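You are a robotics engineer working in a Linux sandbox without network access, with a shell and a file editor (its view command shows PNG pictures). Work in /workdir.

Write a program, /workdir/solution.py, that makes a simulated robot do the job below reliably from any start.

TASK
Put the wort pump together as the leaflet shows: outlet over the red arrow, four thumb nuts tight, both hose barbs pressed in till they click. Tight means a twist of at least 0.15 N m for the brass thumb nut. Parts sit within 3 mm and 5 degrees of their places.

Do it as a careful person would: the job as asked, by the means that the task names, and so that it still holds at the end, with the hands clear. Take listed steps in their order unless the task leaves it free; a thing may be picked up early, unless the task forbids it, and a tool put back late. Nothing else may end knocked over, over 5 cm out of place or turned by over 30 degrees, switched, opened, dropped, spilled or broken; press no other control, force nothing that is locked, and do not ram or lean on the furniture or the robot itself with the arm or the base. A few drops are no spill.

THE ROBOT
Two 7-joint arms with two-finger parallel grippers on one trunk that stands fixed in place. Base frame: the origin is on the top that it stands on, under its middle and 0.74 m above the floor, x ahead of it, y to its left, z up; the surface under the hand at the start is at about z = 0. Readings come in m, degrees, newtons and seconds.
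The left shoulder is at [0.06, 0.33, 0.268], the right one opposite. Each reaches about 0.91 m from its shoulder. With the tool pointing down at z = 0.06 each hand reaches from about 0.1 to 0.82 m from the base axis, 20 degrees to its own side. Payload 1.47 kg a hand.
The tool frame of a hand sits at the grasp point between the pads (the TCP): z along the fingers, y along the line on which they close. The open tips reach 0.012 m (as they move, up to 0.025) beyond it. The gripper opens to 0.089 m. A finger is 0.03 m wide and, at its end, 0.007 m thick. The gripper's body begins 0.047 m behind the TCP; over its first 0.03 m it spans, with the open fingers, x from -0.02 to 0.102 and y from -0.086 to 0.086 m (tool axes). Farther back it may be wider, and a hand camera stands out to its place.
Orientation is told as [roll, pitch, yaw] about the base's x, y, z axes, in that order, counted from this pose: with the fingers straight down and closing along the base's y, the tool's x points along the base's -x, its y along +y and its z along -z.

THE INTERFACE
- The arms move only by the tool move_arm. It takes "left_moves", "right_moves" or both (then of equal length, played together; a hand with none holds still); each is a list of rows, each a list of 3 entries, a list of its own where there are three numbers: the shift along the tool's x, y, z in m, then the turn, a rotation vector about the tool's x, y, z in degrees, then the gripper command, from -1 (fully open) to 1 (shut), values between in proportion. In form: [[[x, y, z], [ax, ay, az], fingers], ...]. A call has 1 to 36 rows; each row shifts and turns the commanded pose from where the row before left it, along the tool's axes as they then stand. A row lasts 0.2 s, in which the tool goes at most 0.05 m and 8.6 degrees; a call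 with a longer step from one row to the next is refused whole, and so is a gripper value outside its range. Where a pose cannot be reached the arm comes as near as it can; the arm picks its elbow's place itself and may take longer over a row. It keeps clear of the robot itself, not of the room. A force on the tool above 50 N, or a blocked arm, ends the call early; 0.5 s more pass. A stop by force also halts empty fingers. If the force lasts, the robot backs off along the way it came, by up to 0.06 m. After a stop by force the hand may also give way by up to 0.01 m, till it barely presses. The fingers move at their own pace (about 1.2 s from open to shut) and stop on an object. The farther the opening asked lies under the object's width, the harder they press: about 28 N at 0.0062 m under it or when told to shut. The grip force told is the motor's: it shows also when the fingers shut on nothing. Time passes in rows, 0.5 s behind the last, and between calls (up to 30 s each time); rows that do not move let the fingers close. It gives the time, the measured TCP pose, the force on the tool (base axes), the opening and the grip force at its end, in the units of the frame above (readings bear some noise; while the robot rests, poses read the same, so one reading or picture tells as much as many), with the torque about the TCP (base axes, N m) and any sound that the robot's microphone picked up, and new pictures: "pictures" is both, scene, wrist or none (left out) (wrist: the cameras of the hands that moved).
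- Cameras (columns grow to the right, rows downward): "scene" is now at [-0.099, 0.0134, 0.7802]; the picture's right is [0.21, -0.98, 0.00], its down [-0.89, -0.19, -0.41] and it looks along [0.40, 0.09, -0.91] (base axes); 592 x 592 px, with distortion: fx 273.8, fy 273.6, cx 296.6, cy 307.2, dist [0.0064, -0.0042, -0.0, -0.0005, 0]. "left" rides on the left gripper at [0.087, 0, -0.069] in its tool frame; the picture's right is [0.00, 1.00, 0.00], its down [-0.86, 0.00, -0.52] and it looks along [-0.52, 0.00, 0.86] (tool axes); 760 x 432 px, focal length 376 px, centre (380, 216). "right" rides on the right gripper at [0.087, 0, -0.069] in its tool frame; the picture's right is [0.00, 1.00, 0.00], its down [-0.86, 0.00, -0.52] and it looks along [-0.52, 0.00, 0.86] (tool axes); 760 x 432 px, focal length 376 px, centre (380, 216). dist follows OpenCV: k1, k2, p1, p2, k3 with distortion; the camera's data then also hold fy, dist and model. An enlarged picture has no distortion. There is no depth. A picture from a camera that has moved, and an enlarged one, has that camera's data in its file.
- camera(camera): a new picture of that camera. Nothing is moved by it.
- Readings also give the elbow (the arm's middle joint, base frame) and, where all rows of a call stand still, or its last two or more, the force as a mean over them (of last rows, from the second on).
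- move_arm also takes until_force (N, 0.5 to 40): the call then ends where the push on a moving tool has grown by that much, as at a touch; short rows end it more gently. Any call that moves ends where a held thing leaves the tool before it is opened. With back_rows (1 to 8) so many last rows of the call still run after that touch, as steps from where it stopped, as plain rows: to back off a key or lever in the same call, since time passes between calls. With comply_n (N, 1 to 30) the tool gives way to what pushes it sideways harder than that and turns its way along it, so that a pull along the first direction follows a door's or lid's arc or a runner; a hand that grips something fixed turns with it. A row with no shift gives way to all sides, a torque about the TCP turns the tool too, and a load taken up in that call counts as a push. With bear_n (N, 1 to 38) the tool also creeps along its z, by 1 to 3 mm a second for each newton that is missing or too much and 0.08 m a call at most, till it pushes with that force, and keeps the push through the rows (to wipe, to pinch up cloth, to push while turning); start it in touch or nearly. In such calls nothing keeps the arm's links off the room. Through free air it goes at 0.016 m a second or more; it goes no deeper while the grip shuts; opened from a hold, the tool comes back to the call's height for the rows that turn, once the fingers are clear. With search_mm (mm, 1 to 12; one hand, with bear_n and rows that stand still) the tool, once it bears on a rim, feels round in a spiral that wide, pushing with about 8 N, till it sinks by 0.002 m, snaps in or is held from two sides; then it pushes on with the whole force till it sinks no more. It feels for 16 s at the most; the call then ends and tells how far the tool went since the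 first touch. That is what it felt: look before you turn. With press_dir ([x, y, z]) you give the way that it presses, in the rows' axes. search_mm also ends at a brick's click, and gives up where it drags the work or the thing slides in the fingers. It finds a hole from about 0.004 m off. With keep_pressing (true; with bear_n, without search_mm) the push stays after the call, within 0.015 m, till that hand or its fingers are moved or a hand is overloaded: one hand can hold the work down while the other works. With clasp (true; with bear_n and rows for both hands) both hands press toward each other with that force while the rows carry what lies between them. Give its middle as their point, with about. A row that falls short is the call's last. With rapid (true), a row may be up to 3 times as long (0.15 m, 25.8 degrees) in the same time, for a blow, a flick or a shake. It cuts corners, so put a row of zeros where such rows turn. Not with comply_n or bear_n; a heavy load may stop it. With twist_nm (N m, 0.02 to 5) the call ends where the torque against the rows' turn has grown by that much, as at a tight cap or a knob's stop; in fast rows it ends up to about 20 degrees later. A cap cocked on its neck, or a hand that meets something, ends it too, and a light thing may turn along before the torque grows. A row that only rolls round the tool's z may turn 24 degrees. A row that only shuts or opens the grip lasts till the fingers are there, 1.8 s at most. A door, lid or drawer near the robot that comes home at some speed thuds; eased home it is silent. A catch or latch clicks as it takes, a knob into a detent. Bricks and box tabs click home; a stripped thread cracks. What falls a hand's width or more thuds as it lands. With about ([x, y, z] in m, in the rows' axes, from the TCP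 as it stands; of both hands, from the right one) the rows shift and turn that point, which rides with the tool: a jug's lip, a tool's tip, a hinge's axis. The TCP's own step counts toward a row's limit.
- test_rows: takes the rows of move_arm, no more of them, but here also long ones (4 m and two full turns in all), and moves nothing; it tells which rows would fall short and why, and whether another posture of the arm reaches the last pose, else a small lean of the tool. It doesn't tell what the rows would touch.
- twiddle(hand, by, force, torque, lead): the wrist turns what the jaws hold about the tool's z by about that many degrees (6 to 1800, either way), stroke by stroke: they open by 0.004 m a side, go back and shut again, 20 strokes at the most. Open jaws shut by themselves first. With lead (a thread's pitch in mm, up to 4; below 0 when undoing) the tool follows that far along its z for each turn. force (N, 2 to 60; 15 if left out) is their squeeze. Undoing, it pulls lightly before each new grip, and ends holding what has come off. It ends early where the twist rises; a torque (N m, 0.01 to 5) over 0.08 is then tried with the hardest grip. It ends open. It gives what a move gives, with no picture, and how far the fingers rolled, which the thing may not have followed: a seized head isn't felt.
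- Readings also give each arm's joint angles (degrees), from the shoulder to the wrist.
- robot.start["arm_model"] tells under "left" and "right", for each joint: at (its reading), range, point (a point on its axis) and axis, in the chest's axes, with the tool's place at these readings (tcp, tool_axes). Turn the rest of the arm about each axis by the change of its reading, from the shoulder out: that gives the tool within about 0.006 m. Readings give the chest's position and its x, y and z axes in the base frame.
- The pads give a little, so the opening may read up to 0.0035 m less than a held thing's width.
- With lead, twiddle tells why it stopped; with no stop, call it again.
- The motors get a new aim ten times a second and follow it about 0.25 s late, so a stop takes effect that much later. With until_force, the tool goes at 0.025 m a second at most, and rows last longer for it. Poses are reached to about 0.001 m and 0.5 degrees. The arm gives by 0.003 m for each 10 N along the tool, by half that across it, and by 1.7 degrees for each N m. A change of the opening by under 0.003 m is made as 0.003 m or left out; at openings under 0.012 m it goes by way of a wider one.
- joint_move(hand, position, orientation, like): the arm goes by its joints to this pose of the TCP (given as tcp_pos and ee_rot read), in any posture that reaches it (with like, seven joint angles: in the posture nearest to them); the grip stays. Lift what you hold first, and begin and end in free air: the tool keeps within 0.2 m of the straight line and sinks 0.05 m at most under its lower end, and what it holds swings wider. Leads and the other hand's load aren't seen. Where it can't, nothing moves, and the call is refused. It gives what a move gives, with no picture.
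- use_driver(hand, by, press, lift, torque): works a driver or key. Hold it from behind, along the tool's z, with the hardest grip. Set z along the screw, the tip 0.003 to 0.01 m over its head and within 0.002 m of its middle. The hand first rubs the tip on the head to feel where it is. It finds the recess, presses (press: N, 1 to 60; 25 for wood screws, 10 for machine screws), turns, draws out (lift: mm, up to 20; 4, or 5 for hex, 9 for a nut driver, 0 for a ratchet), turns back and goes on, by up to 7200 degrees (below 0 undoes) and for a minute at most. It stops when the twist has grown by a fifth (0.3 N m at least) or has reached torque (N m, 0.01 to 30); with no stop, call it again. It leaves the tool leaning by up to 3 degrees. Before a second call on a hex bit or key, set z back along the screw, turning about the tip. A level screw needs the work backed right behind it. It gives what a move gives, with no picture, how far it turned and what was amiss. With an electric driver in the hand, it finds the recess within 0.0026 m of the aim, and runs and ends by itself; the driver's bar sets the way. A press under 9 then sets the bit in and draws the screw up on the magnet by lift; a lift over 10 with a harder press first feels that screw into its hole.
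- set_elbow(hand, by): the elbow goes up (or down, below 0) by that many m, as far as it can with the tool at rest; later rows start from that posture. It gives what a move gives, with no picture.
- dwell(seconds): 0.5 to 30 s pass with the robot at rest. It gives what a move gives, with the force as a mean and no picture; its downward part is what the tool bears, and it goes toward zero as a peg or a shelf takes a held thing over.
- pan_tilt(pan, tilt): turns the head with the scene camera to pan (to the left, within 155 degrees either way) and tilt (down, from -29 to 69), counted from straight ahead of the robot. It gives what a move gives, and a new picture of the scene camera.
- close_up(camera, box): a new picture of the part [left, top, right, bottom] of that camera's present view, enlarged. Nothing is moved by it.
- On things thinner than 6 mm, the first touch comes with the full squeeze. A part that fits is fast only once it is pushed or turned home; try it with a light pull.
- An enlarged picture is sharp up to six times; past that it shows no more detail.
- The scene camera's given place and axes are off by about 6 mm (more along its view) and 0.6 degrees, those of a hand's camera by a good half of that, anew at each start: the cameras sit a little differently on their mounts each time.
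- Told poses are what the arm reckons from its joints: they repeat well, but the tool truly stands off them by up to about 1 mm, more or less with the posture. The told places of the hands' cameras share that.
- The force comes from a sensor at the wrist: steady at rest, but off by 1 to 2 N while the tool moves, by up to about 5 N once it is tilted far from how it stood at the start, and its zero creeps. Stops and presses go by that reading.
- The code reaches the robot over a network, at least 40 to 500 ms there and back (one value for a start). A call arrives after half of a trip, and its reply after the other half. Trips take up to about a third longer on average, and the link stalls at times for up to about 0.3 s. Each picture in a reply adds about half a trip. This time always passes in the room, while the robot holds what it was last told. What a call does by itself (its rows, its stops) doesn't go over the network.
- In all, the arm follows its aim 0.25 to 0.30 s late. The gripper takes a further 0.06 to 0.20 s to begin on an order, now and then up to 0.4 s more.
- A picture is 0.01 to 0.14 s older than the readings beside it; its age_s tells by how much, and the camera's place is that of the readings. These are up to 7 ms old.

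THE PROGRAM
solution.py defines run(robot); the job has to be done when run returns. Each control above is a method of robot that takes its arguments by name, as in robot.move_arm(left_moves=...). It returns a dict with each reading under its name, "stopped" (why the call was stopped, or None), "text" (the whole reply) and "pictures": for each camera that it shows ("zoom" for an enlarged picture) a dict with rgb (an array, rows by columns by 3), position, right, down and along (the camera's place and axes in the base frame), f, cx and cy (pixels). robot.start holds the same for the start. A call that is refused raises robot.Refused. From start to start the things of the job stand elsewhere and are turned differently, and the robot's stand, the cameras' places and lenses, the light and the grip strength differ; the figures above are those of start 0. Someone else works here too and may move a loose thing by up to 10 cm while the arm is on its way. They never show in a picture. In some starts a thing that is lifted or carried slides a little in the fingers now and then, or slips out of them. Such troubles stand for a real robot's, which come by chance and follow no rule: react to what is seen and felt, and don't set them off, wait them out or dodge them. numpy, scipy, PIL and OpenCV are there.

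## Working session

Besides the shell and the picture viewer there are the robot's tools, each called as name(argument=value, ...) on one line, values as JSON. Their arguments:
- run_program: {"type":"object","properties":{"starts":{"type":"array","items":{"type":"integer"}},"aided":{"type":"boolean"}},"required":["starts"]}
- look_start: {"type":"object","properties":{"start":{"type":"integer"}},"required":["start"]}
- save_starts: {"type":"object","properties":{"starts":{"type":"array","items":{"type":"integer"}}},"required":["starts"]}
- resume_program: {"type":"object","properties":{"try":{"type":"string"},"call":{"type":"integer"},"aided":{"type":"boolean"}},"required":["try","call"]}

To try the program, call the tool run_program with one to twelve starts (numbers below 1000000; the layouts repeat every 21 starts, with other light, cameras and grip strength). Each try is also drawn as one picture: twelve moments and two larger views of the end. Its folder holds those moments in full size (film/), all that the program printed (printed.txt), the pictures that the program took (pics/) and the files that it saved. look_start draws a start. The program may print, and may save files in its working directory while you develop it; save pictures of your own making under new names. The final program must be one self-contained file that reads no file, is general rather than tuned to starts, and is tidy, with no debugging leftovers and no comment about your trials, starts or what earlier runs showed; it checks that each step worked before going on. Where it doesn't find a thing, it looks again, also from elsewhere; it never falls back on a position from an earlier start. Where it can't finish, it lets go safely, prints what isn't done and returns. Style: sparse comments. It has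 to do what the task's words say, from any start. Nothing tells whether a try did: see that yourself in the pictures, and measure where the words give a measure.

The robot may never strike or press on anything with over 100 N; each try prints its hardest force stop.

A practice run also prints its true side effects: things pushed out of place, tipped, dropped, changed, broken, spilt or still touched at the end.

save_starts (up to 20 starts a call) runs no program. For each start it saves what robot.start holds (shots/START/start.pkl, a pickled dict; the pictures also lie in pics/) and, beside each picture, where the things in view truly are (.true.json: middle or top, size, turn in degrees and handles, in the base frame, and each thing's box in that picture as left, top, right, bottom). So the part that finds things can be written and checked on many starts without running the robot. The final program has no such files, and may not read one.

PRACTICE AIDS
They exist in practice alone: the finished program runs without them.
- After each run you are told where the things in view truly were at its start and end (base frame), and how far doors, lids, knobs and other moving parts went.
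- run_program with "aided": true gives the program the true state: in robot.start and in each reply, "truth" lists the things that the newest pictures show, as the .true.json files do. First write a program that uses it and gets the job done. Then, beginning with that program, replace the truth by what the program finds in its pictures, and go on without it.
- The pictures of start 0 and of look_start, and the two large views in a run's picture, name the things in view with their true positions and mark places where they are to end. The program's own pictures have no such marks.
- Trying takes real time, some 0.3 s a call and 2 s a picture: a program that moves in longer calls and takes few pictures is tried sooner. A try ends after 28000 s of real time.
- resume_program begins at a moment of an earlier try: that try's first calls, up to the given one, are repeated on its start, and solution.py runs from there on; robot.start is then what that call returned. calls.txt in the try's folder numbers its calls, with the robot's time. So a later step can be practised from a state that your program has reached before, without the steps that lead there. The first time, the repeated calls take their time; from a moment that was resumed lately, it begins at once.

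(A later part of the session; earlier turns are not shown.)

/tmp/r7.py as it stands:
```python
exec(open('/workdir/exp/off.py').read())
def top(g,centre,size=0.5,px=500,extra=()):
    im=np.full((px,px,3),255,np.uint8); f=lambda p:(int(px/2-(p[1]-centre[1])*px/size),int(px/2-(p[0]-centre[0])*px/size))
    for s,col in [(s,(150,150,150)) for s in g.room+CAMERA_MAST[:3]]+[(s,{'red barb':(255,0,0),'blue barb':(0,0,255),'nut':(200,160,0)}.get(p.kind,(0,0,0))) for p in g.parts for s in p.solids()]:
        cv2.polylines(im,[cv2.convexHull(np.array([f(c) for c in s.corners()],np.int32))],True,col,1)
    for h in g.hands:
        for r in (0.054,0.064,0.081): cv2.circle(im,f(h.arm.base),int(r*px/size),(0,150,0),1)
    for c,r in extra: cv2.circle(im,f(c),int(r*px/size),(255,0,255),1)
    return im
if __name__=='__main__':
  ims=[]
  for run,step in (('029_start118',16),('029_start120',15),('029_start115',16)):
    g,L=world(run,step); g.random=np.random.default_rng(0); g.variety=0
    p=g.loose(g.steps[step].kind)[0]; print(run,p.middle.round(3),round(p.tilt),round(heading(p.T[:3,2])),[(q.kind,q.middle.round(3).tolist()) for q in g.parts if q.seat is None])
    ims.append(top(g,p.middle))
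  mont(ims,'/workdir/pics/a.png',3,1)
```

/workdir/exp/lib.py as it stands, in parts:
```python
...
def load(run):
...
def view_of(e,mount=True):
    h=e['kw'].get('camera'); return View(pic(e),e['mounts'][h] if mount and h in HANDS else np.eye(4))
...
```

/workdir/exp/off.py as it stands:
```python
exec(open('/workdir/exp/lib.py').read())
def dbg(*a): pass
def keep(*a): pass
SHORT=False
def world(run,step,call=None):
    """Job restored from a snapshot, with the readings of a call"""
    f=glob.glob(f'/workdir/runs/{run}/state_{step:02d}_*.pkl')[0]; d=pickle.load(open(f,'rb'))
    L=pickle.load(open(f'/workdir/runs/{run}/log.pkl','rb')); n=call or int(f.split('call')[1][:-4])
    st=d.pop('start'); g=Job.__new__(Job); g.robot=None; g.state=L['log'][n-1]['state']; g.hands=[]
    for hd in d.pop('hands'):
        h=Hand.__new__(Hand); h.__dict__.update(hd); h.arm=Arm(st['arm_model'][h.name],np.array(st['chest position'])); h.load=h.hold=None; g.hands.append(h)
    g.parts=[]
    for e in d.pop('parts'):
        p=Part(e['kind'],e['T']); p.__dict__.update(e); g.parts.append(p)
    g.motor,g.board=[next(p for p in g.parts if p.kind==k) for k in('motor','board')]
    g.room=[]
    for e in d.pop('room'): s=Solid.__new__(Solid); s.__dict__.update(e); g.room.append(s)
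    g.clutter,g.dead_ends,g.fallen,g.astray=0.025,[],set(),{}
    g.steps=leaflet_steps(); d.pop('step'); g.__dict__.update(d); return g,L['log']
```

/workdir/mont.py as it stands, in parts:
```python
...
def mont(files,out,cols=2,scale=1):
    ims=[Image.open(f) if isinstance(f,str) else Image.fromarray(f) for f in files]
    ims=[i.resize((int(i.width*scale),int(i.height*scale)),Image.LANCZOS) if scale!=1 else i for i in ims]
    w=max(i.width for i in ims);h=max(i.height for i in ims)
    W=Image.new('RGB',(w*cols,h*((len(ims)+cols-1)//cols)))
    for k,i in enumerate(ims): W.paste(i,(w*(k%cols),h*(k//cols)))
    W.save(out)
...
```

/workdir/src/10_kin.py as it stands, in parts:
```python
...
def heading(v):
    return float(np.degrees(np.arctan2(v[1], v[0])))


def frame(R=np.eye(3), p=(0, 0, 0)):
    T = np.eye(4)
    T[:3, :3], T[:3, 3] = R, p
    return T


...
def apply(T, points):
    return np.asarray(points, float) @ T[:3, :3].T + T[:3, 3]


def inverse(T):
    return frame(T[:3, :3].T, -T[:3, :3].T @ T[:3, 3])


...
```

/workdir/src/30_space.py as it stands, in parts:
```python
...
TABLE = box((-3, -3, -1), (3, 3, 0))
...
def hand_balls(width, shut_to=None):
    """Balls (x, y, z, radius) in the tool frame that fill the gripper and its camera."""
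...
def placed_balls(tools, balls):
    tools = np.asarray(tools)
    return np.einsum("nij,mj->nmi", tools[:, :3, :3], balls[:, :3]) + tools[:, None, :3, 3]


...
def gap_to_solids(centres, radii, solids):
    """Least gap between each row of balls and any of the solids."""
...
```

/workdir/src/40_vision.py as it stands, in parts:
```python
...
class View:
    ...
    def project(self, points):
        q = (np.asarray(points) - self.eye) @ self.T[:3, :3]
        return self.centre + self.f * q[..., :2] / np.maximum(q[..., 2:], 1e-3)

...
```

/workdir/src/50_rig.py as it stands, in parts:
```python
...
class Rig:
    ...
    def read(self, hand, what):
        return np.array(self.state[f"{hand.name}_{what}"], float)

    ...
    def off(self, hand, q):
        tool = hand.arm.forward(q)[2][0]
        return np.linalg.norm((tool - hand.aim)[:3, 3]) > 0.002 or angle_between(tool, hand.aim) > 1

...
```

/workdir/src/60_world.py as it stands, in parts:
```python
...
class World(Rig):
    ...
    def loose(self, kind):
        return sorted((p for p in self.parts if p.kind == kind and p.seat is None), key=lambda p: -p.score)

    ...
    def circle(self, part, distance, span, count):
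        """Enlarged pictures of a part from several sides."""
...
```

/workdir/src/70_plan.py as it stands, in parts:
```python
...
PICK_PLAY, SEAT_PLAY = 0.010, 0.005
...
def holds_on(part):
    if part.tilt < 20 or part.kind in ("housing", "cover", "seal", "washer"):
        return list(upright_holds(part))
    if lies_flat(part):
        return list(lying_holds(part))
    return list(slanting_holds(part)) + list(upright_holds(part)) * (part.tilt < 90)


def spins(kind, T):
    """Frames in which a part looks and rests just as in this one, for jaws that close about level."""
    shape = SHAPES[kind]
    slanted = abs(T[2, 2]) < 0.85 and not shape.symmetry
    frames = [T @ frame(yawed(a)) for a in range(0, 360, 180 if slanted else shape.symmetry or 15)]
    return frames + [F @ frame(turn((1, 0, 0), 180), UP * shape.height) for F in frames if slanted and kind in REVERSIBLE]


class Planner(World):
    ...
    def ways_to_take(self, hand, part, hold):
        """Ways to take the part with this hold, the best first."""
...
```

run_program(starts=[118,120,115,121,123,105,106,113,114,117], aided=true)

```text
start 118: the program ran to its end; ended at 1088 s after 598 calls; force stops 0; side effects: none; picture: runs/030_start118/film.png
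truly, at the start (base frame, m): pump motor middle [0.347, 0.031, 0.065], turned -16.0 degrees; pump housing middle [0.52, 0.115, 0.025], turned -168.0 degrees; ceramic shaft middle [0.123, -0.195, 0.028], turned -141.0 degrees; thrust washer middle [0.089, -0.152, 0.039], turned -141.0 degrees; impeller middle [0.164, 0.192, 0.012], turned 4.0 degrees; thrust washer middle [0.054, -0.109, 0.039], turned -141.0 degrees; housing seal middle [0.156, -0.059, 0.039], turned -141.0 degrees; pump cover middle [0.726, 0.179, 0.014], turned -140.0 degrees; stud sleeve middle [0.537, 0.328, 0.009], turned 60.0 degrees; stud sleeve middle [0.566, 0.287, 0.009], turned -26.0 degrees; stud sleeve middle [0.442, 0.206, 0.009], turned 132.0 degrees; stud sleeve middle [0.47, 0.246, 0.009], turned 28.0 degrees; brass thumb nut middle [0.312, 0.219, 0.008], turned 72.0 degrees; brass thumb nut middle [0.237, 0.267, 0.008], turned -73.0 degrees; brass thumb nut middle [0.294, -0.154, 0.008], turned -104.0 degrees; brass thumb nut middle [0.22, 0.148, 0.008], turned 8.0 degrees
truly, at the end (base frame, m): pump motor middle [0.346, 0.031, 0.065], turned -16.0 degrees; pump housing middle [0.361, 0.028, 0.091], turned -16.0 degrees; pump cover middle [0.347, 0.032, 0.126], turned 163.0 degrees; stud sleeve middle [0.37, -0.011, 0.103], turned -132.0 degrees; stud sleeve middle [0.305, 0.009, 0.103], turned 11.0 degrees; brass thumb nut middle [0.304, 0.008, 0.128], turned 80.0 degrees; brass thumb nut middle [0.37, -0.011, 0.128], turned -107.0 degrees; brass thumb nut middle [0.325, -0.223, 0.008], turned -114.0 degrees; brass thumb nut middle [0.389, 0.054, 0.128], turned -35.0 degrees; blue hose barb middle [0.232, -0.226, 0.011], turned -11.0 degrees; red hose barb middle [0.03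, -0.213, 0.011], turned 14.0 degrees; pump parts board middle [0.143, -0.108, 0.021], turned -141.0 degrees; leaflet middle [0.552, -0.118, 0.133], turned -135.0 degrees
Trying again: the jaws did not close on the nut.
Trying again: no way to take the nut.
Trying again: no way to take the nut.
Trying again: no way to take the nut.
Trying again: no way to take the nut.
Trying again: no way to take the nut.
Trying again: no way to take the nut.
Trying again: no way to take the nut.
Trying again: no way to take the nut.
ERR at 14

start 120: the program ran to its end; ended at 1527 s after 649 calls; force stops 0; side effects: none; picture: runs/030_start120/film.png
truly, at the start (base frame, m): pump motor middle [0.307, -0.067, 0.065], turned -96.0 degrees; pump housing middle [0.394, 0.22, 0.025], turned 150.0 degrees; ceramic shaft middle [0.501, -0.416, 0.028], turned -91.0 degrees; thrust washer middle [0.446, -0.416, 0.039], turned -91.0 degrees; impeller middle [0.499, 0.062, 0.012], turned 14.0 degrees; thrust washer middle [0.391, -0.415, 0.039], turned -91.0 degrees; housing seal middle [0.417, -0.306, 0.039], turned -91.0 degrees; pump cover middle [0.553, 0.209, 0.014], turned -90.0 degrees; stud sleeve middle [0.129, 0.059, 0.009], turned -37.0 degrees; stud sleeve middle [0.493, -0.075, 0.009], turned -73.0 degrees; brass thumb nut middle [0.543, -0.524, 0.008], turned 131.0 degrees; brass thumb nut middle [0.25, -0.227, 0.008], turned 163.0 degrees; blue hose barb middle [0.341, -0.348, 0.011], turned 122.0 degrees; red hose barb middle [0.457, -0.517, 0.011], turned 45.0 degrees; pump parts board middle [0.446, -0.346, 0.021], turned -91.0 degrees; leaflet middle [0.657, -0.128, 0.133], turned -91.0 degrees
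truly, at the end (base frame, m): pump motor middle [0.307, -0.067, 0.065], turned -96.0 degrees; pump housing middle [0.306, -0.081, 0.091], turned -96.0 degrees; pump cover middle [0.307, -0.068, 0.126], turned -96.0 degrees; brass thumb nut middle [0.37, -0.52, 0.008], turned 41.0 degrees; brass thumb nut middle [0.276, -0.03, 0.128], turned -69.0 degrees; brass thumb nut middle [0.562, -0.543, 0.008], turned 106.0 degrees; brass thumb nut middle [0.337, -0.105, 0.128], turned 114.0 degrees; blue hose barb middle [0.341, -0.348, 0.011], turned 122.0 degrees; red hose barb middle [0.457, -0.517, 0.011], turned 45.0 degrees; pump parts board middle [0.446, -0.346, 0.021], turned -91.0 degrees
Trying again: the housing has left the left hand.
Trying again: the nut has left the right hand.
Trying again: the nut has left the right hand.
Trying again: no way to take the nut.
Trying again: no way to take the nut.
Trying again: no way to take the nut.
Trying again: no way to take the nut.
Trying again: no way to take the nut.
Trying again: no way to take the nut.
Trying again: no way to take the nut.
Trying again: no way to take the nut.
ERR at 13

start 115: the program ran to its end; ended at 1332 s after 683 calls; force stops 0; side effects: none; picture: runs/030_start115/film.png
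truly, at the start (base frame, m): pump motor middle [0.256, 0.083, 0.065], turned -112.0 degrees; pump housing middle [0.626, 0.206, 0.025], turned -149.0 degrees; thrust washer middle [0.12, -0.177, 0.039], turned -135.0 degrees; impeller middle [0.064, 0.101, 0.012], turned -78.0 degrees; thrust washer middle [0.081, -0.138, 0.039], turned -135.0 degrees; housing seal middle [0.177, -0.078, 0.039], turned -135.0 degrees; pump cover middle [0.42, 0.296, 0.014], turned -175.0 degrees; stud sleeve middle [0.545, 0.346, 0.009], turned -48.0 degrees; stud sleeve middle [0.386, -0.018, 0.009], turned 46.0 degrees; stud sleeve middle [0.116, 0.024, 0.009], turned 50.0 degrees; stud sleeve middle [0.344, 0.242, 0.009], turned -42.0 degrees; brass thumb nut middle [0.415, 0.025, 0.008], turned 129.0 degrees; brass thumb nut middle [0.164, 0.17, 0.008], turned 129.0 degrees; brass thumb nut middle [-0.032, -0.14, 0.008], turned 111.0 degrees; brass thumb nut middle [0.082, -0.24, 0.008], turned -92.0 degrees; blue hose barb middle [0.298, -0.094, 0.011], turned -46.0 degrees
truly, at the end (base frame, m): pump motor middle [0.256, 0.083, 0.065], turned -112.0 degrees; pump housing middle [0.251, 0.068, 0.091], turned -112.0 degrees; pump cover middle [0.257, 0.083, 0.126], turned 158.0 degrees; stud sleeve middle [0.275, 0.038, 0.103], turned -21.0 degrees; stud sleeve middle [0.301, 0.102, 0.103], turned -62.0 degrees; stud sleeve middle [0.213, 0.064, 0.103], turned 44.0 degrees; brass thumb nut middle [0.275, 0.038, 0.128], turned 94.0 degrees; brass thumb nut middle [0.237, 0.127, 0.128], turned 97.0 degrees; brass thumb nut middle [0.212, 0.064, 0.128], turned 73.0 degrees; brass thumb nut middle [0.301, 0.102, 0.128], turned -117.0 degrees; blue hose barb middle [0.257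, 0.083, 0.151], turned -122.0 degrees; red hose barb middle [0.234, 0.024, 0.127], turned -114.0 degrees
Trying again: the seal has left the left hand.
Trying again: the red barb lies otherwise than it seemed.

start 121: the program ran to its end; ended at 1480 s after 821 calls; force stops 0; side effects: none; picture: runs/030_start121/film.png
truly, at the start (base frame, m): pump motor middle [0.37, 0.183, 0.065], turned -70.0 degrees; pump housing middle [0.433, 0.424, 0.025], turned 56.0 degrees; ceramic shaft middle [0.48, -0.105, 0.028], turned -80.0 degrees; thrust washer middle [0.426, -0.115, 0.039], turned -80.0 degrees; thrust washer middle [0.372, -0.125, 0.039], turned -80.0 degrees; housing seal middle [0.377, -0.012, 0.039], turned -80.0 degrees; pump cover middle [0.497, 0.656, 0.014], turned 140.0 degrees; stud sleeve middle [0.172, 0.042, 0.009], turned 21.0 degrees; stud sleeve middle [0.616, 0.43, 0.009], turned 154.0 degrees; stud sleeve middle [0.196, 0.164, 0.009], turned 85.0 degrees; brass thumb nut middle [0.179, 0.23, 0.008], turned 105.0 degrees; brass thumb nut middle [0.442, -0.255, 0.008], turned -25.0 degrees; brass thumb nut middle [0.129, -0.139, 0.008], turned 167.0 degrees; blue hose barb middle [0.415, -0.175, 0.011], turned -41.0 degrees; red hose barb middle [0.247, 0.1, 0.011], turned -59.0 degrees; pump parts board middle [0.414, -0.046, 0.021], turned -80.0 degrees
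truly, at the end (base frame, m): pump motor middle [0.37, 0.183, 0.065], turned -70.0 degrees; pump housing middle [0.375, 0.168, 0.091], turned -70.0 degrees; pump cover middle [0.37, 0.183, 0.126], turned 21.0 degrees; brass thumb nut middle [0.39, 0.226, 0.128], turned 128.0 degrees; brass thumb nut middle [0.35, 0.139, 0.128], turned 65.0 degrees; brass thumb nut middle [0.327, 0.203, 0.128], turned 48.0 degrees; brass thumb nut middle [0.414, 0.163, 0.128], turned 115.0 degrees; blue hose barb middle [0.37, 0.183, 0.151], turned -145.0 degrees; red hose barb middle [0.391, 0.124, 0.127], turned -26.0 degrees
Trying again: the impeller does not go down to its seat.
Trying again: the sleeve has left the left hand.
Trying again: the left arm stopped: stopped (left hand): the held thing left the tool; the commanded pose is now the measured one.
Trying again: the sleeve has left the right hand.
Trying again: the nut has left the right hand.

start 123: the program ran to its end; ended at 1627 s after 1058 calls; force stops 0; side effects: none; picture: runs/030_start123/film.png
truly, at the start (base frame, m): pump motor middle [0.216, 0.134, 0.065], turned -66.0 degrees; pump housing middle [0.52, 0.148, 0.025], turned 32.0 degrees; thrust washer middle [0.111, -0.185, 0.039], turned -138.0 degrees; impeller middle [0.335, 0.358, 0.012], turned 79.0 degrees; thrust washer middle [0.074, -0.144, 0.039], turned -138.0 degrees; housing seal middle [0.172, -0.089, 0.039], turned -138.0 degrees; pump cover middle [0.688, 0.194, 0.014], turned 17.0 degrees; stud sleeve middle [0.444, 0.019, 0.009], turned 20.0 degrees; stud sleeve middle [0.42, 0.35, 0.009], turned 162.0 degrees; stud sleeve middle [0.428, -0.012, 0.009], turned -144.0 degrees; stud sleeve middle [0.309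, 0.027, 0.009], turned 37.0 degrees; brass thumb nut middle [0.373, 0.273, 0.008], turned 35.0 degrees; brass thumb nut middle [-0.06, -0.138, 0.008], turned 10.0 degrees; brass thumb nut middle [0.352, -0.107, 0.008], turned -151.0 degrees; brass thumb nut middle [0.196, -0.323, 0.008], turned 87.0 degrees; blue hose barb middle [0.409, -0.015, 0.011], turned 163.0 degrees
truly, at the end (base frame, m): pump motor middle [0.213, 0.137, 0.065], turned -69.0 degrees; pump housing middle [0.219, 0.124, 0.091], turned -69.0 degrees; pump cover middle [0.212, 0.137, 0.126], turned -69.0 degrees; stud sleeve middle [0.233, 0.181, 0.103], turned -110.0 degrees; stud sleeve middle [0.257, 0.117, 0.103], turned 13.0 degrees; brass thumb nut middle [0.257, 0.117, 0.128], turned -78.0 degrees; brass thumb nut middle [0.193, 0.093, 0.128], turned -45.0 degrees; brass thumb nut middle [0.169, 0.157, 0.128], turned -174.0 degrees; brass thumb nut middle [0.233, 0.181, 0.128], turned 12.0 degrees; blue hose barb middle [0.212, 0.137, 0.151], turned -142.0 degrees; red hose barb middle [0.236, 0.08, 0.127], turned -114.0 degrees
Trying again: the sleeve has left the left hand.
Trying again: the sleeve lies otherwise than it seemed.
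Trying again: the jaws did not close on the nut.
Trying again: the nut has left the left hand.
Trying again: the left arm refused a move: it found no way there; nothing moved.

start 105: the program ran to its end; ended at 1301 s after 699 calls; force stops 0; side effects: none; picture: runs/030_start105/film.png
truly, at the start (base frame, m): pump motor middle [0.255, 0.157, 0.065], turned 21.0 degrees; pump housing middle [0.437, 0.231, 0.025], turned 52.0 degrees; thrust washer middle [0.12, -0.106, 0.039], turned -135.0 degrees; impeller middle [0.332, 0.41, 0.012], turned -127.0 degrees; thrust washer middle [0.081, -0.067, 0.039], turned -135.0 degrees; housing seal middle [0.177, -0.007, 0.039], turned -135.0 degrees; pump cover middle [0.47, 0.421, 0.014], turned -136.0 degrees; stud sleeve middle [0.513, 0.133, 0.009], turned -30.0 degrees; stud sleeve middle [0.312, 0.335, 0.009], turned 160.0 degrees; stud sleeve middle [0.21, 0.283, 0.009], turned 180.0 degrees; stud sleeve middle [0.654, 0.263, 0.009], turned -67.0 degrees; brass thumb nut middle [0.044, -0.171, 0.008], turned 159.0 degrees; brass thumb nut middle [0.347, 0.034, 0.008], turned 60.0 degrees; brass thumb nut middle [0.157, -0.244, 0.008], turned -118.0 degrees; brass thumb nut middle [-0.061, 0.092, 0.008], turned -137.0 degrees; blue hose barb middle [0.237, -0.164, 0.011], turned -10.0 degrees
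truly, at the end (base frame, m): pump motor middle [0.255, 0.157, 0.065], turned 20.0 degrees; pump housing middle [0.269, 0.163, 0.091], turned 20.0 degrees; pump cover middle [0.255, 0.157, 0.126], turned 112.0 degrees; stud sleeve middle [0.275, 0.2, 0.103], turned -69.0 degrees; stud sleeve middle [0.299, 0.137, 0.103], turned 89.0 degrees; stud sleeve middle [0.235, 0.113, 0.103], turned -137.0 degrees; brass thumb nut middle [0.235, 0.113, 0.128], turned 122.0 degrees; brass thumb nut middle [0.275, 0.201, 0.128], turned 67.0 degrees; brass thumb nut middle [0.211, 0.177, 0.128], turned 163.0 degrees; brass thumb nut middle [0.299, 0.137, 0.128], turned -75.0 degrees; blue hose barb middle [0.255, 0.157, 0.151], turned 48.0 degrees; red hose barb middle [0.313, 0.179, 0.127], turned -10.0 degrees
Trying again: the pump is not where it was.
Trying again: the pump is not where it was.

start 106: the program ran to its end; ended at 1461 s after 876 calls; force stops 0; side effects: none; picture: runs/030_start106/film.png
truly, at the start (base frame, m): pump motor middle [0.264, 0.145, 0.065], turned -137.0 degrees; pump housing middle [0.49, 0.215, 0.025], turned -101.0 degrees; ceramic shaft middle [0.16, -0.139, 0.028], turned -134.0 degrees; thrust washer middle [0.12, -0.101, 0.039], turned -134.0 degrees; impeller middle [0.286, 0.365, 0.012], turned 160.0 degrees; thrust washer middle [0.08, -0.063, 0.039], turned -134.0 degrees; housing seal middle [0.175, -0.001, 0.039], turned -134.0 degrees; pump cover middle [0.516, 0.447, 0.014], turned -148.0 degrees; stud sleeve middle [0.152, 0.16, 0.009], turned 114.0 degrees; stud sleeve middle [0.413, 0.116, 0.009], turned -86.0 degrees; stud sleeve middle [0.357, 0.493, 0.009], turned -169.0 degrees; stud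 sleeve middle [0.656, 0.388, 0.009], turned -171.0 degrees; brass thumb nut middle [0.113, 0.129, 0.008], turned 6.0 degrees; brass thumb nut middle [0.274, -0.201, 0.008], turned 145.0 degrees; brass thumb nut middle [0.001, -0.157, 0.008], turned -6.0 degrees; brass thumb nut middle [0.026, 0.109, 0.008], turned -31.0 degrees
truly, at the end (base frame, m): pump motor middle [0.264, 0.145, 0.065], turned -137.0 degrees; pump housing middle [0.254, 0.135, 0.091], turned -137.0 degrees; pump cover middle [0.264, 0.145, 0.126], turned 133.0 degrees; brass thumb nut middle [0.262, 0.097, 0.128], turned -70.0 degrees; brass thumb nut middle [0.293, -0.336, 0.008], turned -51.0 degrees; brass thumb nut middle [0.216, 0.147, 0.128], turned -40.0 degrees; blue hose barb middle [0.354, 0.094, 0.011], turned 80.0 degrees; pump parts board middle [0.168, -0.051, 0.021], turned -134.0 degrees; leaflet middle [0.526, -0.057, 0.133], turned -135.0 degrees
Trying again: the jaws did not close on the nut.
Trying again: the nut has left the left hand.
Trying again: no way to take the nut.
Trying again: no way to take the nut.
Trying again: no way to take the nut.
Trying again: no way to take the nut.
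Trying again: no way to take the nut.
Trying again: no way to take the nut.
Trying again: no way to take the nut.
Trying again: no way to take the nut.
ERR at 14

start 113: the program ran to its end; ended at 1457 s after 734 calls; force stops 0; side effects: none; picture: runs/030_start113/film.png
truly, at the start (base frame, m): pump motor middle [0.353, 0.082, 0.065], turned -33.0 degrees; pump housing middle [0.494, 0.203, 0.025], turned -136.0 degrees; thrust washer middle [0.126, -0.154, 0.039], turned -135.0 degrees; impeller middle [0.239, 0.169, 0.012], turned -37.0 degrees; thrust washer middle [0.087, -0.115, 0.039], turned -135.0 degrees; housing seal middle [0.183, -0.055, 0.039], turned -135.0 degrees; pump cover middle [0.66, 0.269, 0.014], turned 8.0 degrees; stud sleeve middle [0.637, 0.392, 0.009], turned 42.0 degrees; stud sleeve middle [0.377, 0.315, 0.009], turned 98.0 degrees; stud sleeve middle [0.471, 0.428, 0.009], turned 101.0 degrees; stud sleeve middle [0.429, 0.276, 0.009], turned -32.0 degrees; brass thumb nut middle [0.176, 0.14, 0.008], turned 35.0 degrees; brass thumb nut middle [0.125, 0.254, 0.008], turned -146.0 degrees; brass thumb nut middle [0.333, -0.058, 0.008], turned -73.0 degrees; brass thumb nut middle [0.13, 0.071, 0.008], turned -60.0 degrees; blue hose barb middle [0.24, -0.244, 0.011], turned -38.0 degrees
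truly, at the end (base frame, m): pump motor middle [0.353, 0.082, 0.065], turned -33.0 degrees; pump housing middle [0.365, 0.073, 0.091], turned -33.0 degrees; pump cover middle [0.354, 0.081, 0.126], turned -33.0 degrees; stud sleeve middle [0.363, 0.034, 0.103], turned 71.0 degrees; stud sleeve middle [0.307, 0.072, 0.103], turned 49.0 degrees; brass thumb nut middle [0.363, 0.035, 0.128], turned -16.0 degrees; brass thumb nut middle [0.343, 0.129, 0.128], turned 165.0 degrees; brass thumb nut middle [0.4, 0.092, 0.128], turned -87.0 degrees; brass thumb nut middle [0.306, 0.072, 0.128], turned -125.0 degrees; blue hose barb middle [0.354, 0.081, 0.151], turned 16.0 degrees; red hose barb middle [0.405, 0.047, 0.127], turned 2.0 degrees
Trying again: the housing does not look as it should.
Trying again: the right hand did not get where it should.
Trying again: the pump is not where it was.
Trying again: the pump is not where it was.

start 114: the program ran to its end; ended at 1550 s after 1239 calls; force stops 0; side effects: wp nut3 is still touched; picture: runs/030_start114/film.png
truly, at the start (base frame, m): pump motor middle [0.281, -0.061, 0.065], turned -27.0 degrees; pump housing middle [0.463, -0.133, 0.025], turned -106.0 degrees; ceramic shaft middle [0.454, -0.462, 0.028], turned -92.0 degrees; thrust washer middle [0.399, -0.459, 0.039], turned -92.0 degrees; impeller middle [0.327, 0.081, 0.012], turned -124.0 degrees; thrust washer middle [0.344, -0.457, 0.039], turned -92.0 degrees; housing seal middle [0.374, -0.348, 0.039], turned -92.0 degrees; pump cover middle [0.364, 0.321, 0.014], turned 14.0 degrees; stud sleeve middle [0.27, -0.257, 0.009], turned -114.0 degrees; stud sleeve middle [0.399, 0.227, 0.009], turned 135.0 degrees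; stud sleeve middle [0.544, 0.157, 0.009], turned -71.0 degrees; stud sleeve middle [0.141, 0.127, 0.009], turned 109.0 degrees; brass thumb nut middle [0.134, -0.16, 0.008], turned -179.0 degrees; brass thumb nut middle [0.207, -0.233, 0.008], turned 42.0 degrees; brass thumb nut middle [0.414, -0.233, 0.008], turned -52.0 degrees; brass thumb nut middle [0.275, -0.514, 0.008], turned 167.0 degrees
truly, at the end (base frame, m): pump motor middle [0.281, -0.06, 0.065], turned -27.0 degrees; pump housing middle [0.294, -0.067, 0.091], turned -27.0 degrees; ceramic shaft middle [0.281, -0.061, 0.093], turned 28.0 degrees; thrust washer middle [0.281, -0.061, 0.108], turned 45.0 degrees; pump cover middle [0.281, -0.061, 0.126], turned -27.0 degrees; stud sleeve middle [0.296, -0.106, 0.103], turned -50.0 degrees; stud sleeve middle [0.236, -0.075, 0.103], turned 123.0 degrees; stud sleeve middle [0.267, -0.015, 0.103], turned 10.0 degrees; brass thumb nut middle [0.327, -0.046, 0.128], turned 155.0 degrees; brass thumb nut middle [-0.009, -0.066, 0.012], turned 39.0 degrees; brass thumb nut middle [0.235, -0.075, 0.128], turned -129.0 degrees; brass thumb nut middle [0.296, -0.106, 0.128], turned 131.0 degrees; blue hose barb middle [0.508, -0.419, 0.011], turned 57.0 degrees; red hose barb middle [0.412, -0.541, 0.011], turned 93.0 degrees; pump parts board middle [0.402, -0.39, 0.021], turned -92.0 degrees; leaflet middle [0.66, -0.211, 0.133], turned -95.0 degrees
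Trying again: the sleeve has left the right hand.
Trying again: the nut has left the left hand.
Trying again: the nut is not on its seat.
Trying again: no free way for the left arm.
ERR at 13

start 117: the program ran to its end; ended at 1454 s after 916 calls; force stops 0; side effects: wp cover is still touched; wp nut1 is still touched; picture: runs/030_start117/film.png
truly, at the start (base frame, m): pump motor middle [0.266, 0.118, 0.065], turned 143.0 degrees; pump housing middle [0.471, 0.167, 0.025], turned -165.0 degrees; thrust washer middle [0.086, -0.179, 0.039], turned -133.0 degrees; impeller middle [0.712, 0.076, 0.012], turned -173.0 degrees; thrust washer middle [0.046, -0.142, 0.039], turned -133.0 degrees; housing seal middle [0.139, -0.078, 0.039], turned -133.0 degrees; pump cover middle [0.516, 0.345, 0.014], turned -118.0 degrees; stud sleeve middle [0.287, 0.24, 0.009], turned 75.0 degrees; stud sleeve middle [0.413, 0.049, 0.009], turned 145.0 degrees; stud sleeve middle [0.373, 0.377, 0.009], turned -154.0 degrees; stud sleeve middle [0.32, 0.282, 0.009], turned -31.0 degrees; brass thumb nut middle [0.226, 0.011, 0.008], turned -125.0 degrees; brass thumb nut middle [-0.088, -0.046, 0.008], turned 58.0 degrees; brass thumb nut middle [0.198, -0.242, 0.008], turned 39.0 degrees; brass thumb nut middle [0.097, 0.088, 0.008], turned -145.0 degrees; blue hose barb middle [0.178, 0.206, 0.011], turned 96.0 degrees
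truly, at the end (base frame, m): pump motor middle [0.265, 0.118, 0.065], turned 144.0 degrees; pump housing middle [0.253, 0.127, 0.091], turned 144.0 degrees; pump cover middle [0.264, 0.118, 0.126], turned -126.0 degrees; stud sleeve middle [0.313, 0.126, 0.103], turned 57.0 degrees; stud sleeve middle [0.273, 0.07, 0.103], turned 156.0 degrees; brass thumb nut middle [0.217, 0.11, 0.128], turned 174.0 degrees; brass thumb nut middle [0.273, 0.07, 0.128], turned -44.0 degrees; brass thumb nut middle [0.257, 0.165, 0.128], turned -40.0 degrees; brass thumb nut middle [0.312, 0.125, 0.128], turned 147.0 degrees; blue hose barb middle [0.178, 0.206, 0.011], turned 96.0 degrees; red hose barb middle [0.339, -0.079, 0.011], turned 81.0 degrees; pump parts board middle [0.134, -0.128, 0.021], turned -133.0 degrees; leaflet middle [0.531, -0.126, 0.133], turned -133.0 degrees
Trying again: no free way for the right arm.
Trying again: no free way for the right arm.
Trying again: no free way for the right arm.
ERR at 14
```

```bash
cd /workdir; for s in 118 120 115 121 123 105 106 113 114 117; do echo "$s $(tail -1 runs/030_start$s/out.txt) $(tail -4 runs/030_start$s/out.txt | head -1 | cut -c1-100)"; done; for s in 115 121 123 105 113; do sed -n '/=== retest/,$p' runs/030_start$s/out.txt | grep "stroke\|RETEST" | awk '{print $2,$3,$NF}' | tr '\n' ';'; echo; done
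```

```text
118 real 2830 cpu 152 <run_path>.Setback: no way to take the nut
120 real 3464 cpu 509 <run_path>.Setback: no way to take the nut
115 real 3930 cpu 168    682 joint l t1330.3 r3928 [0.2614, 0.3294, 0.4557] [0.2, 0.0, -85.4] F [0.5, 0.2, -1.1] w 0.0315 
121 real 4783 cpu 120    820 joint r t1477.8 r4781 [0.4371, -0.1368, 0.4024] [0.4, -0.2, -82.4] F [0.3, -0.3, -0.1] w 0.03
123 real 6144 cpu 118    1054 move_ l t1624.8 r6142 [0.2583, 0.1188, 0.2244] [0.3, 0.0, -157.8] F [0.0, -0.6, 0.2] w 0.031
105 real 4153 cpu 94    698 joint l t1298.2 r4149 [0.2617, 0.3304, 0.4556] [0.1, 0.0, -131.4] F [-0.6, -0.5, 0.0] w 0.031
106 real 4861 cpu 345 <run_path>.Setback: no way to take the nut
113 real 4180 cpu 138    733 move_ r t1453.6 r4176 [0.399, 0.0923, 0.222] [0.4, -0.3, -47.3] F [0.4, 0.1, -0.1] w 0.0316 0
114 real 7002 cpu 139 <run_path>.Cap
117 real 7007 cpu 147 <run_path>.Cap
12 True -0.14;18 True 0.28;
1 True -0.15;7 True 0.15;13 True 0.11;19 True 0.14;25 True 0.3;
2 True -0.14;8 True 0.35;
7 True -0.19;12 True 0.32;
6 True -0.21;12 True 0.18;18 True 0.28;
```

```bash
cd /workdir; for s in 118 120 106; do echo == $s; grep -v "^   \|^stroke\|^lowered\|^pump\|^confirm\|^in hand\|^TRUTH" runs/030_start$s/out.txt | awk '/=== step 1[34]/{b=""} {b=b"\n"$0} END{print b}' | cut -c1-130 | head -14; done
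cat > /tmp/c1.py <<'EOF'
exec(open('/tmp/r7.py').read().split("if __name__")[0])
ims=[]
for run,step,c in (('030_start118',14,(0.325,-0.223)),('030_start120',13,(0.37,-0.52)),('030_start106',14,(0.293,-0.336))):
    g,L=world(run,step); ims.append(top(g,c,extra=[((*c,0),0.011)]))
mont(ims,'/workdir/pics/a.png',3,1)
EOF
python /tmp/c1.py
```

```text
== 118

=== step 14 nut real 2448
SETBACK no way to take the nut 
located nut 0.74 0.7 [ 0.326  -0.2224  0.0086] 3 -167
SETBACK no way to take the nut 
located nut 0.73 0.66 [ 0.3261 -0.2223  0.0086] 3 -168
SETBACK no way to take the nut 
located nut 0.76 0.69 [ 0.3261 -0.2223  0.0084] 3 -163
SETBACK no way to take the nut 
located nut 0.73 0.64 [ 0.3263 -0.2225  0.0083] 3 147
SETBACK no way to take the nut 
located nut 0.71 0.64 [ 0.3262 -0.2221  0.0085] 3 -166
SETBACK no way to take the nut 
located nut 0.73 0.67 [ 0.3258 -0.2221  0.0086] 2 -167
== 120

=== step 13 nut real 2470
SETBACK no way to take the nut 
located nut 0.79 0.68 [ 0.5621 -0.5438  0.0079] 178 -59
located nut 0.75 0.71 [ 0.3697 -0.5203  0.0081] 180 156
SETBACK no way to take the nut 
located nut 0.79 0.72 [ 0.5619 -0.5436  0.0078] 178 109
located nut 0.75 0.69 [ 0.37   -0.5202  0.0078] 177 36
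SETBACK no way to take the nut 
located nut 0.78 0.7 [ 0.5625 -0.544   0.008 ] 179 13
located nut 0.78 0.79 [ 0.3696 -0.5201  0.008 ] 179 108
SETBACK no way to take the nut 
located nut 0.79 0.64 [ 0.5623 -0.5435  0.0079] 178 77
located nut 0.8 0.7 [ 0.3694 -0.5198  0.008 ] 179 40
== 106

=== step 14 nut real 4116
SETBACK no way to take the nut 
located nut 0.73 0.65 [ 0.2923 -0.3356  0.0078] 178 0
SETBACK no way to take the nut 
located nut 0.71 0.69 [ 0.2926 -0.3356  0.0077] 179 4
SETBACK no way to take the nut 
located nut 0.72 0.62 [ 0.2926 -0.3356  0.0077] 179 -32
SETBACK no way to take the nut 
located nut 0.72 0.63 [ 0.2924 -0.3356  0.0081] 178 15
SETBACK no way to take the nut 
located nut 0.71 0.7 [ 0.2925 -0.3356  0.0081] 179 11
SETBACK no way to take the nut 
located nut 0.73 0.64 [ 0.2925 -0.3356  0.0082] 179 -59
```

View /workdir/pics/a.png

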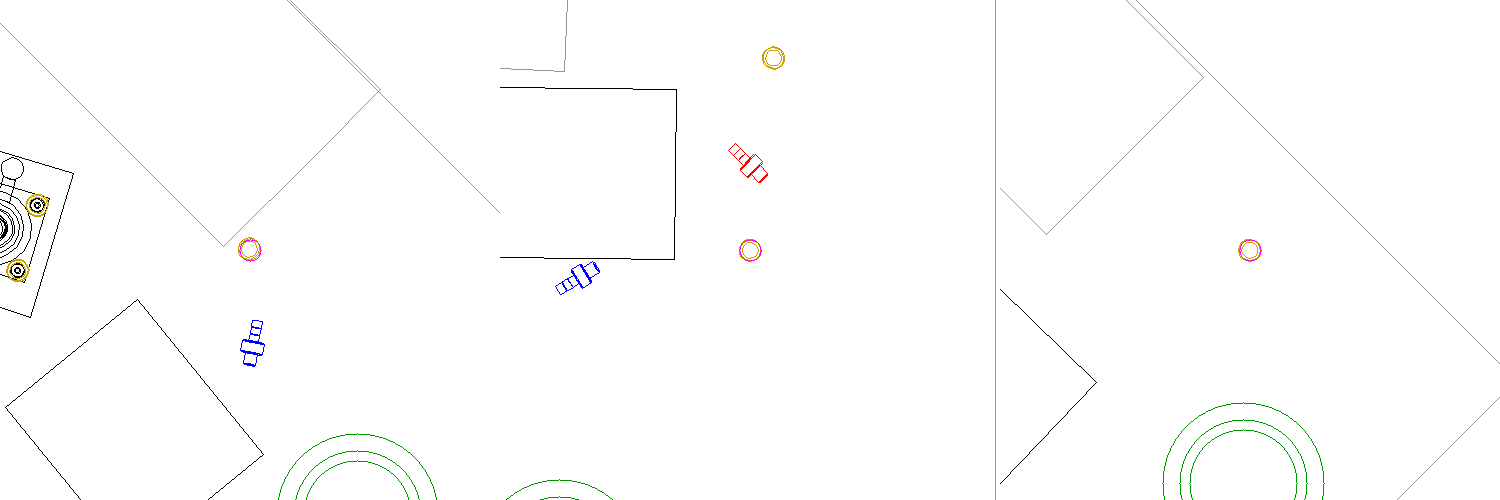

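```bash
cd /workdir; cat > /tmp/c2.py <<'EOF'
exec(open('/workdir/exp/off.py').read())
g,L=world('030_start118',14); g.random=np.random.default_rng(0); g.variety=0
p=g.loose('nut')[0]; print(p.middle,g.leaflet.round(3), apply(inverse(g.leaflet),p.middle).round(3))
p.T=frame(p=(0.326,-0.2224,0))
solids=g.solids(p)+[TABLE]
for hold in holds_on(p):
    tools=np.array([T@inverse(hold.T) for T in spins('nut',p.T)]); b=hand_balls(hold.width+PICK_PLAY,hold.width)
    gl=gap_to_solids(placed_balls(tools,b),b[:,3],g.room[-1:])
    ga=gap_to_solids(placed_balls(tools,b),b[:,3],solids)
    print(round(hold.lean),hold.cost,'leaflet',gl.max().round(4),'all',ga.max().round(4),[len(g.ways_to_take(h,p,hold)) for h in g.hands])
print([ (t['name'],t['centre'],t['yaw'],t['size']) for t in next(e['truth'] for e in L[::-1] if e['truth'] and any(t['name']=='leaflet' for t in e['truth'])) if t['name']=='leaflet'])
print(apply(g.leaflet,(0,0,0.1485)).round(4), heading(g.leaflet[:3,0]))
EOF
python /tmp/c2.py; grep -n "def find_leaflet" -A32 src/40_vision.py; ls runs/030_start118/ov | tail -4; ls runs/030_start118/pics | tail -8
```

```text
[ 0.32594308 -0.22222302  0.008     ] [[ 0.641  0.707  0.299  0.48 ]
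 [-0.641  0.707 -0.299 -0.051]
 [-0.423  0.     0.906  0.   ]
 [ 0.     0.     0.     1.   ]] [ 0.008 -0.23   0.012]
0 0.0 leaflet -0.0136 all -0.0136 [0, 0]
12 0.14400000000000002 leaflet -0.0075 all -0.0075 [0, 0]
12 0.14400000000000002 leaflet -0.0043 all -0.0043 [0, 0]
25 0.3 leaflet -0.0048 all -0.0048 [0, 0]
25 0.3 leaflet -0.0048 all -0.0048 [0, 0]
40 0.48 leaflet -0.0018 all -0.0018 [0, 0]
47 0.5640000000000001 leaflet 0.0003 all 0.0003 [0, 0]
55 0.66 leaflet 0.003 all 0.003 [0, 0]
70 0.84 leaflet 0.0079 all -0.0032 [0, 0]
0 0.35 leaflet -0.0136 all -0.0136 [0, 0]
0 0.35 leaflet -0.0066 all -0.0066 [0, 0]
205:def find_leaflet(view, bench):
206-    """The leaflet's frame: origin in the middle of its foot, z up along its face, x into it."""
207-    green = cv2.GaussianBlur(greenness(view.rgb).astype(np.float32), (0, 0), 0.8)
208-    half, lean = LEAFLET_WIDTH / 2, turn((0, 1, 0), LEAFLET_LEAN)
209-    along, up = np.linspace(-half, half, 40), np.linspace(0.01, 0.14, 10)
210-    rim = np.vstack([np.c_[0 * along, along, 0 * along], np.c_[0 * up, 0 * up + half, up],
211-                     np.c_[0 * up, 0 * up - half, up]])
212-    outward = np.repeat([(0, 0, -1), (0, 1, 0), (0, -1, 0)], (40, 10, 10), 0) * 0.007
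213-    offsets = np.stack(np.meshgrid(np.arange(-0.36, -0.1, 0.005), np.arange(-0.4, 0.4, 0.005), [0.0]), -1)
214-    offsets = apply(bench, offsets.reshape(-1, 3))
215-    best = None
216-    for yaw in np.arange(-16, 17, 2):
217-        R = bench[:3, :3] @ yawed(yaw) @ lean
218-        score = 0
219-        for sign in (1, -1):
220-            pixels = view.project(offsets[:, None] + (rim + sign * outward) @ R.T).astype(np.float32)
221-            score = score + sign * cv2.remap(green, pixels[..., 0], pixels[..., 1], cv2.INTER_LINEAR).sum(1)
222-        if best is None or score.max() > best[0]:
223-            best = score.max(), frame(R, offsets[np.argmax(score)])
224-    return best[1]
589_locate2.jpg
598_locate0.jpg
598_locate1.jpg
598_locate2.jpg
646_zoom.json
646_zoom.png
648_zoom.json
648_zoom.png
652_zoom.json
652_zoom.png
655_zoom.json
655_zoom.pngTraceback (most recent call last):
  File "/tmp/c2.py", line 11, in <module>
    print([ (t['name'],t['centre'],t['yaw'],t['size']) for t in next(e['truth'] for e in L[::-1] if e['truth'] and any(t['name']=='leaflet' for t in e['truth'])) if t['name']=='leaflet'])
                                                                ~~~~^^^^^^^^^^^^^^^^^^^^^^^^^^^^^^^^^^^^^^^^^^^^^^^^^^^^^^^^^^^^^^^^^^^^^^^^^^^^^^^^^^^^^^^^^^^^^
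StopIteration
```

```bash
cd /workdir; cat > /tmp/c3.py <<'EOF'
exec(open('/workdir/exp/off.py').read())
g,L=world('030_start118',14)
L=load('030_start118')['log']; ims=[]
for n in (594,596,598):
    v=view_of(L[n-1]); im=v.rgb.copy()
    pts=[(0,y,0) for y in np.arange(-0.21,-0.15,0.001)]+[(0,-0.21,z) for z in np.arange(0,0.06,0.001)]
    for u in v.project(apply(g.leaflet,pts)): cv2.circle(im,tuple(np.round(u).astype(int).tolist()),1,(255,0,255))
    ims.append(im)
mont(ims,'/workdir/pics/a.png',3,0.65)
for run in sorted(glob.glob('/workdir/runs/030_*')):
    r=os.path.basename(run); g,L=world(r,0); print(r,apply(g.leaflet,(0,0,0.1485)).round(3),round(heading(g.leaflet[:3,0])-90))
EOF
python /tmp/c3.py
```

```text
Traceback (most recent call last):
  File "/tmp/c3.py", line 5, in <module>
    v=view_of(L[n-1]); im=v.rgb.copy()
  File "<string>", line 20, in view_of
  File "<string>", line 18, in pic
KeyError: 'pics'
```

View /workdir/pics/a.png

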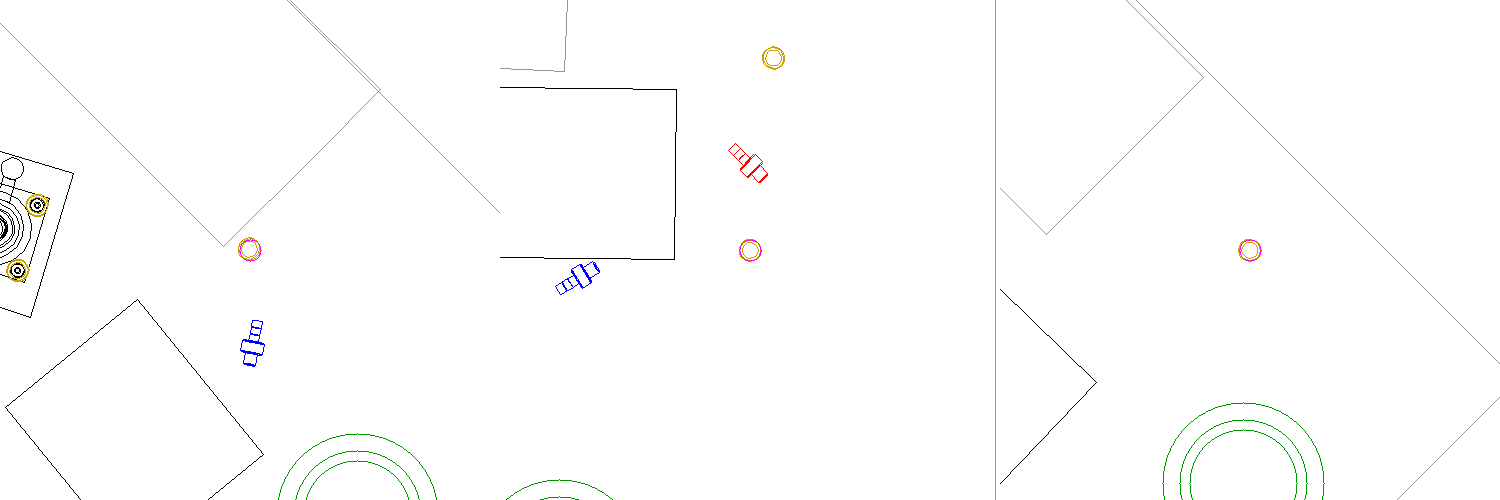

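```bash
cd /workdir; sed -i "s/for n in (594,596,598):/for n in [i+1 for i,e in enumerate(L) if 'pics' in e][-3:]:/" /tmp/c3.py; python /tmp/c3.py
```

```text
030_start105 [ 0.499 -0.057  0.135] -135
030_start106 [ 0.504 -0.031  0.135] -135
030_start113 [ 0.537 -0.045  0.135] -134
030_start114 [ 0.626 -0.206  0.135] -94
030_start115 [ 0.493 -0.121  0.135] -135
030_start117 [ 0.504 -0.108  0.135] -133
030_start118 [ 0.524 -0.095  0.135] -135
030_start120 [ 0.623 -0.127  0.135] -92
030_start121 [0.623 0.108 0.135] -94
030_start123 [ 0.508 -0.111  0.135] -134
```

View /workdir/pics/a.png

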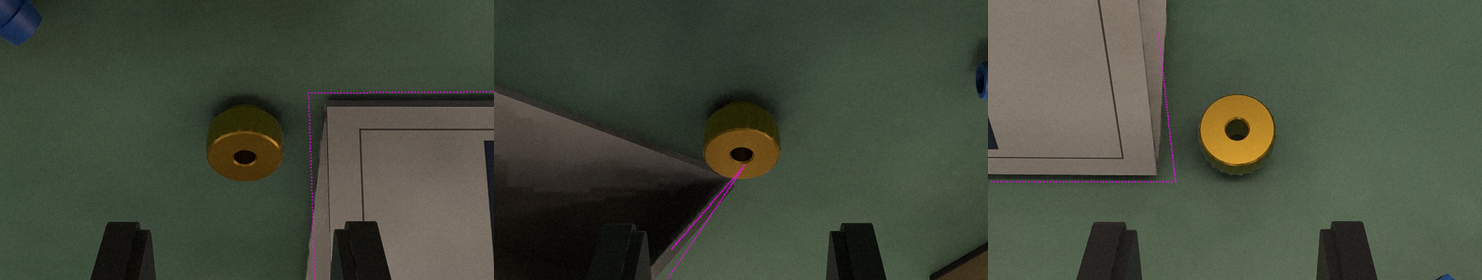

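```bash
cd /workdir; for s in 114 117 123 105; do echo == $s; grep -n "=== step 1[0-6]\|SETBACK\|^screw" runs/030_start$s/out.txt | cut -c1-170; done
```

```text
== 114
361:SETBACK the sleeve has left the right hand 
404:=== step 10 cover real 841
441:=== step 11 nut real 913
473:screw left 264 0.66 [ 55.   4.  -0. 126.  -0.  51. 100.] [  47.    4.    8.  126.   -1.   51. -164.]
520:=== step 12 nut real 1356
551:screw left 264 0.7 [ 67.   0.  -0. 130.  -0.  50. 112.] [  67.    0.    0.  130.   -0.   50. -152.]
609:=== step 13 nut real 1808
626:SETBACK the nut has left the left hand 
644:SETBACK the nut is not on its seat 
671:SETBACK no free way for the left arm 
748:screw left 264 0.82 [ 62.  10.  -0. 118.  -0.  53. 137.] [  41.   10.   21.  118.   -5.   53. -124.]
== 117
147:SETBACK no free way for the right arm 
149:SETBACK no free way for the right arm 
155:SETBACK no free way for the right arm 
415:=== step 10 cover real 1141
467:=== step 11 nut real 1297
497:screw left 264 0.74 [ 54. -36.  -0. 162.   0.  54.  69.] [ 108.  -55.  -51.  159.  -42.   70. -159.]
546:=== step 12 nut real 1775
580:screw right 264 0.7 [  61.   14.    0.  112.   -0.   54. -104.] [ 89.  16. -30. 112.  10.  55. 153.]
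635:=== step 13 nut real 2264
673:screw left 264 0.72 [ 40. -40.  -0. 164.   0.  56.  70.] [  94.  -60.  -51.  160.  -44.   74. -156.]
1097:=== step 14 nut real 4890
1141:screw left 264 0.72 [ 51. -20.  -0. 150.   0.  50.  81.] [  95.  -28.  -43.  150.  -23.   54. -164.]
== 123
330:SETBACK the sleeve has left the left hand 
398:SETBACK the sleeve lies otherwise than it seemed 
452:=== step 10 cover real 1046
497:=== step 11 nut real 1194
525:screw left 264 0.73 [ 46. -30.  -0. 158.  -0.  53.  76.] [  98.  -46.  -50.  155.  -37.   64. -157.]
572:=== step 12 nut real 1649
605:screw left 264 0.58 [ 58. -55.  -0. 170.  -0.  64. 103.] [ 114.  -81.  -49.  166.  -48.   90. -116.]
1264:SETBACK the jaws did not close on the nut 
1265:screw left 264 0.57 [ 58. -54.  -0. 170.  -0.  64. 103.] [ 114.  -80.  -49.  166.  -48.   90. -116.]
1290:=== step 13 nut real 4592
1309:SETBACK the nut has left the left hand 
1315:SETBACK the left arm refused a move: it found no way there; nothing moved 
1367:screw left 264 0.73 [ 61. -36.  -0. 161.  -0.  54. 151.] [114. -54. -51. 158. -42.  69. -78.]
1416:=== step 14 nut real 5207
1452:screw left 264 0.65 [ 40. -48.  -0. 168.  -0.  60.  70.] [  95.  -72.  -50.  164.  -47.   83. -151.]
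1503:=== step 15 blue barb real 5735
1567:=== step 16 red barb real 5923
1626:screw left 264 0.68 [ 47. -31.  -0. 158.  -0.  53.  77.] [  99.  -47.  -50.  156.  -38.   65. -155.]
== 105
394:=== step 10 cover real 1017
436:=== step 11 nut real 1150
464:screw left 264 0.71 [ 31. -42.   0. 165.   0.  57. 151.] [ 85. -63. -51. 161. -45.  76. -74.]
513:=== step 12 nut real 1645
548:screw left 264 0.75 [ 51. -33.   0. 160.   0.  53.  66.] [ 104.  -51.  -50.  157.  -41.   67. -164.]
605:=== step 13 nut real 2176
638:screw left 264 0.67 [ 39. -27.   0. 156.   0.  51.  84.] [  89.  -40.  -49.  154.  -34.   60. -152.]
683:=== step 14 nut real 2632
722:screw left 264 0.65 [ 46. -53.   0. 170.   0.  63.  91.] [ 101.  -78.  -50.  165.  -48.   88. -129.]
765:=== step 15 blue barb real 3323
792:SETBACK the pump is not where it was 
821:SETBACK the pump is not where it was 
902:=== step 16 red barb real 3940
955:screw left 264 0.69 [ 31. -41.   0. 164.   0.  57.  61.] [  85.  -63.  -50.  161.  -45.   76. -164.]
```

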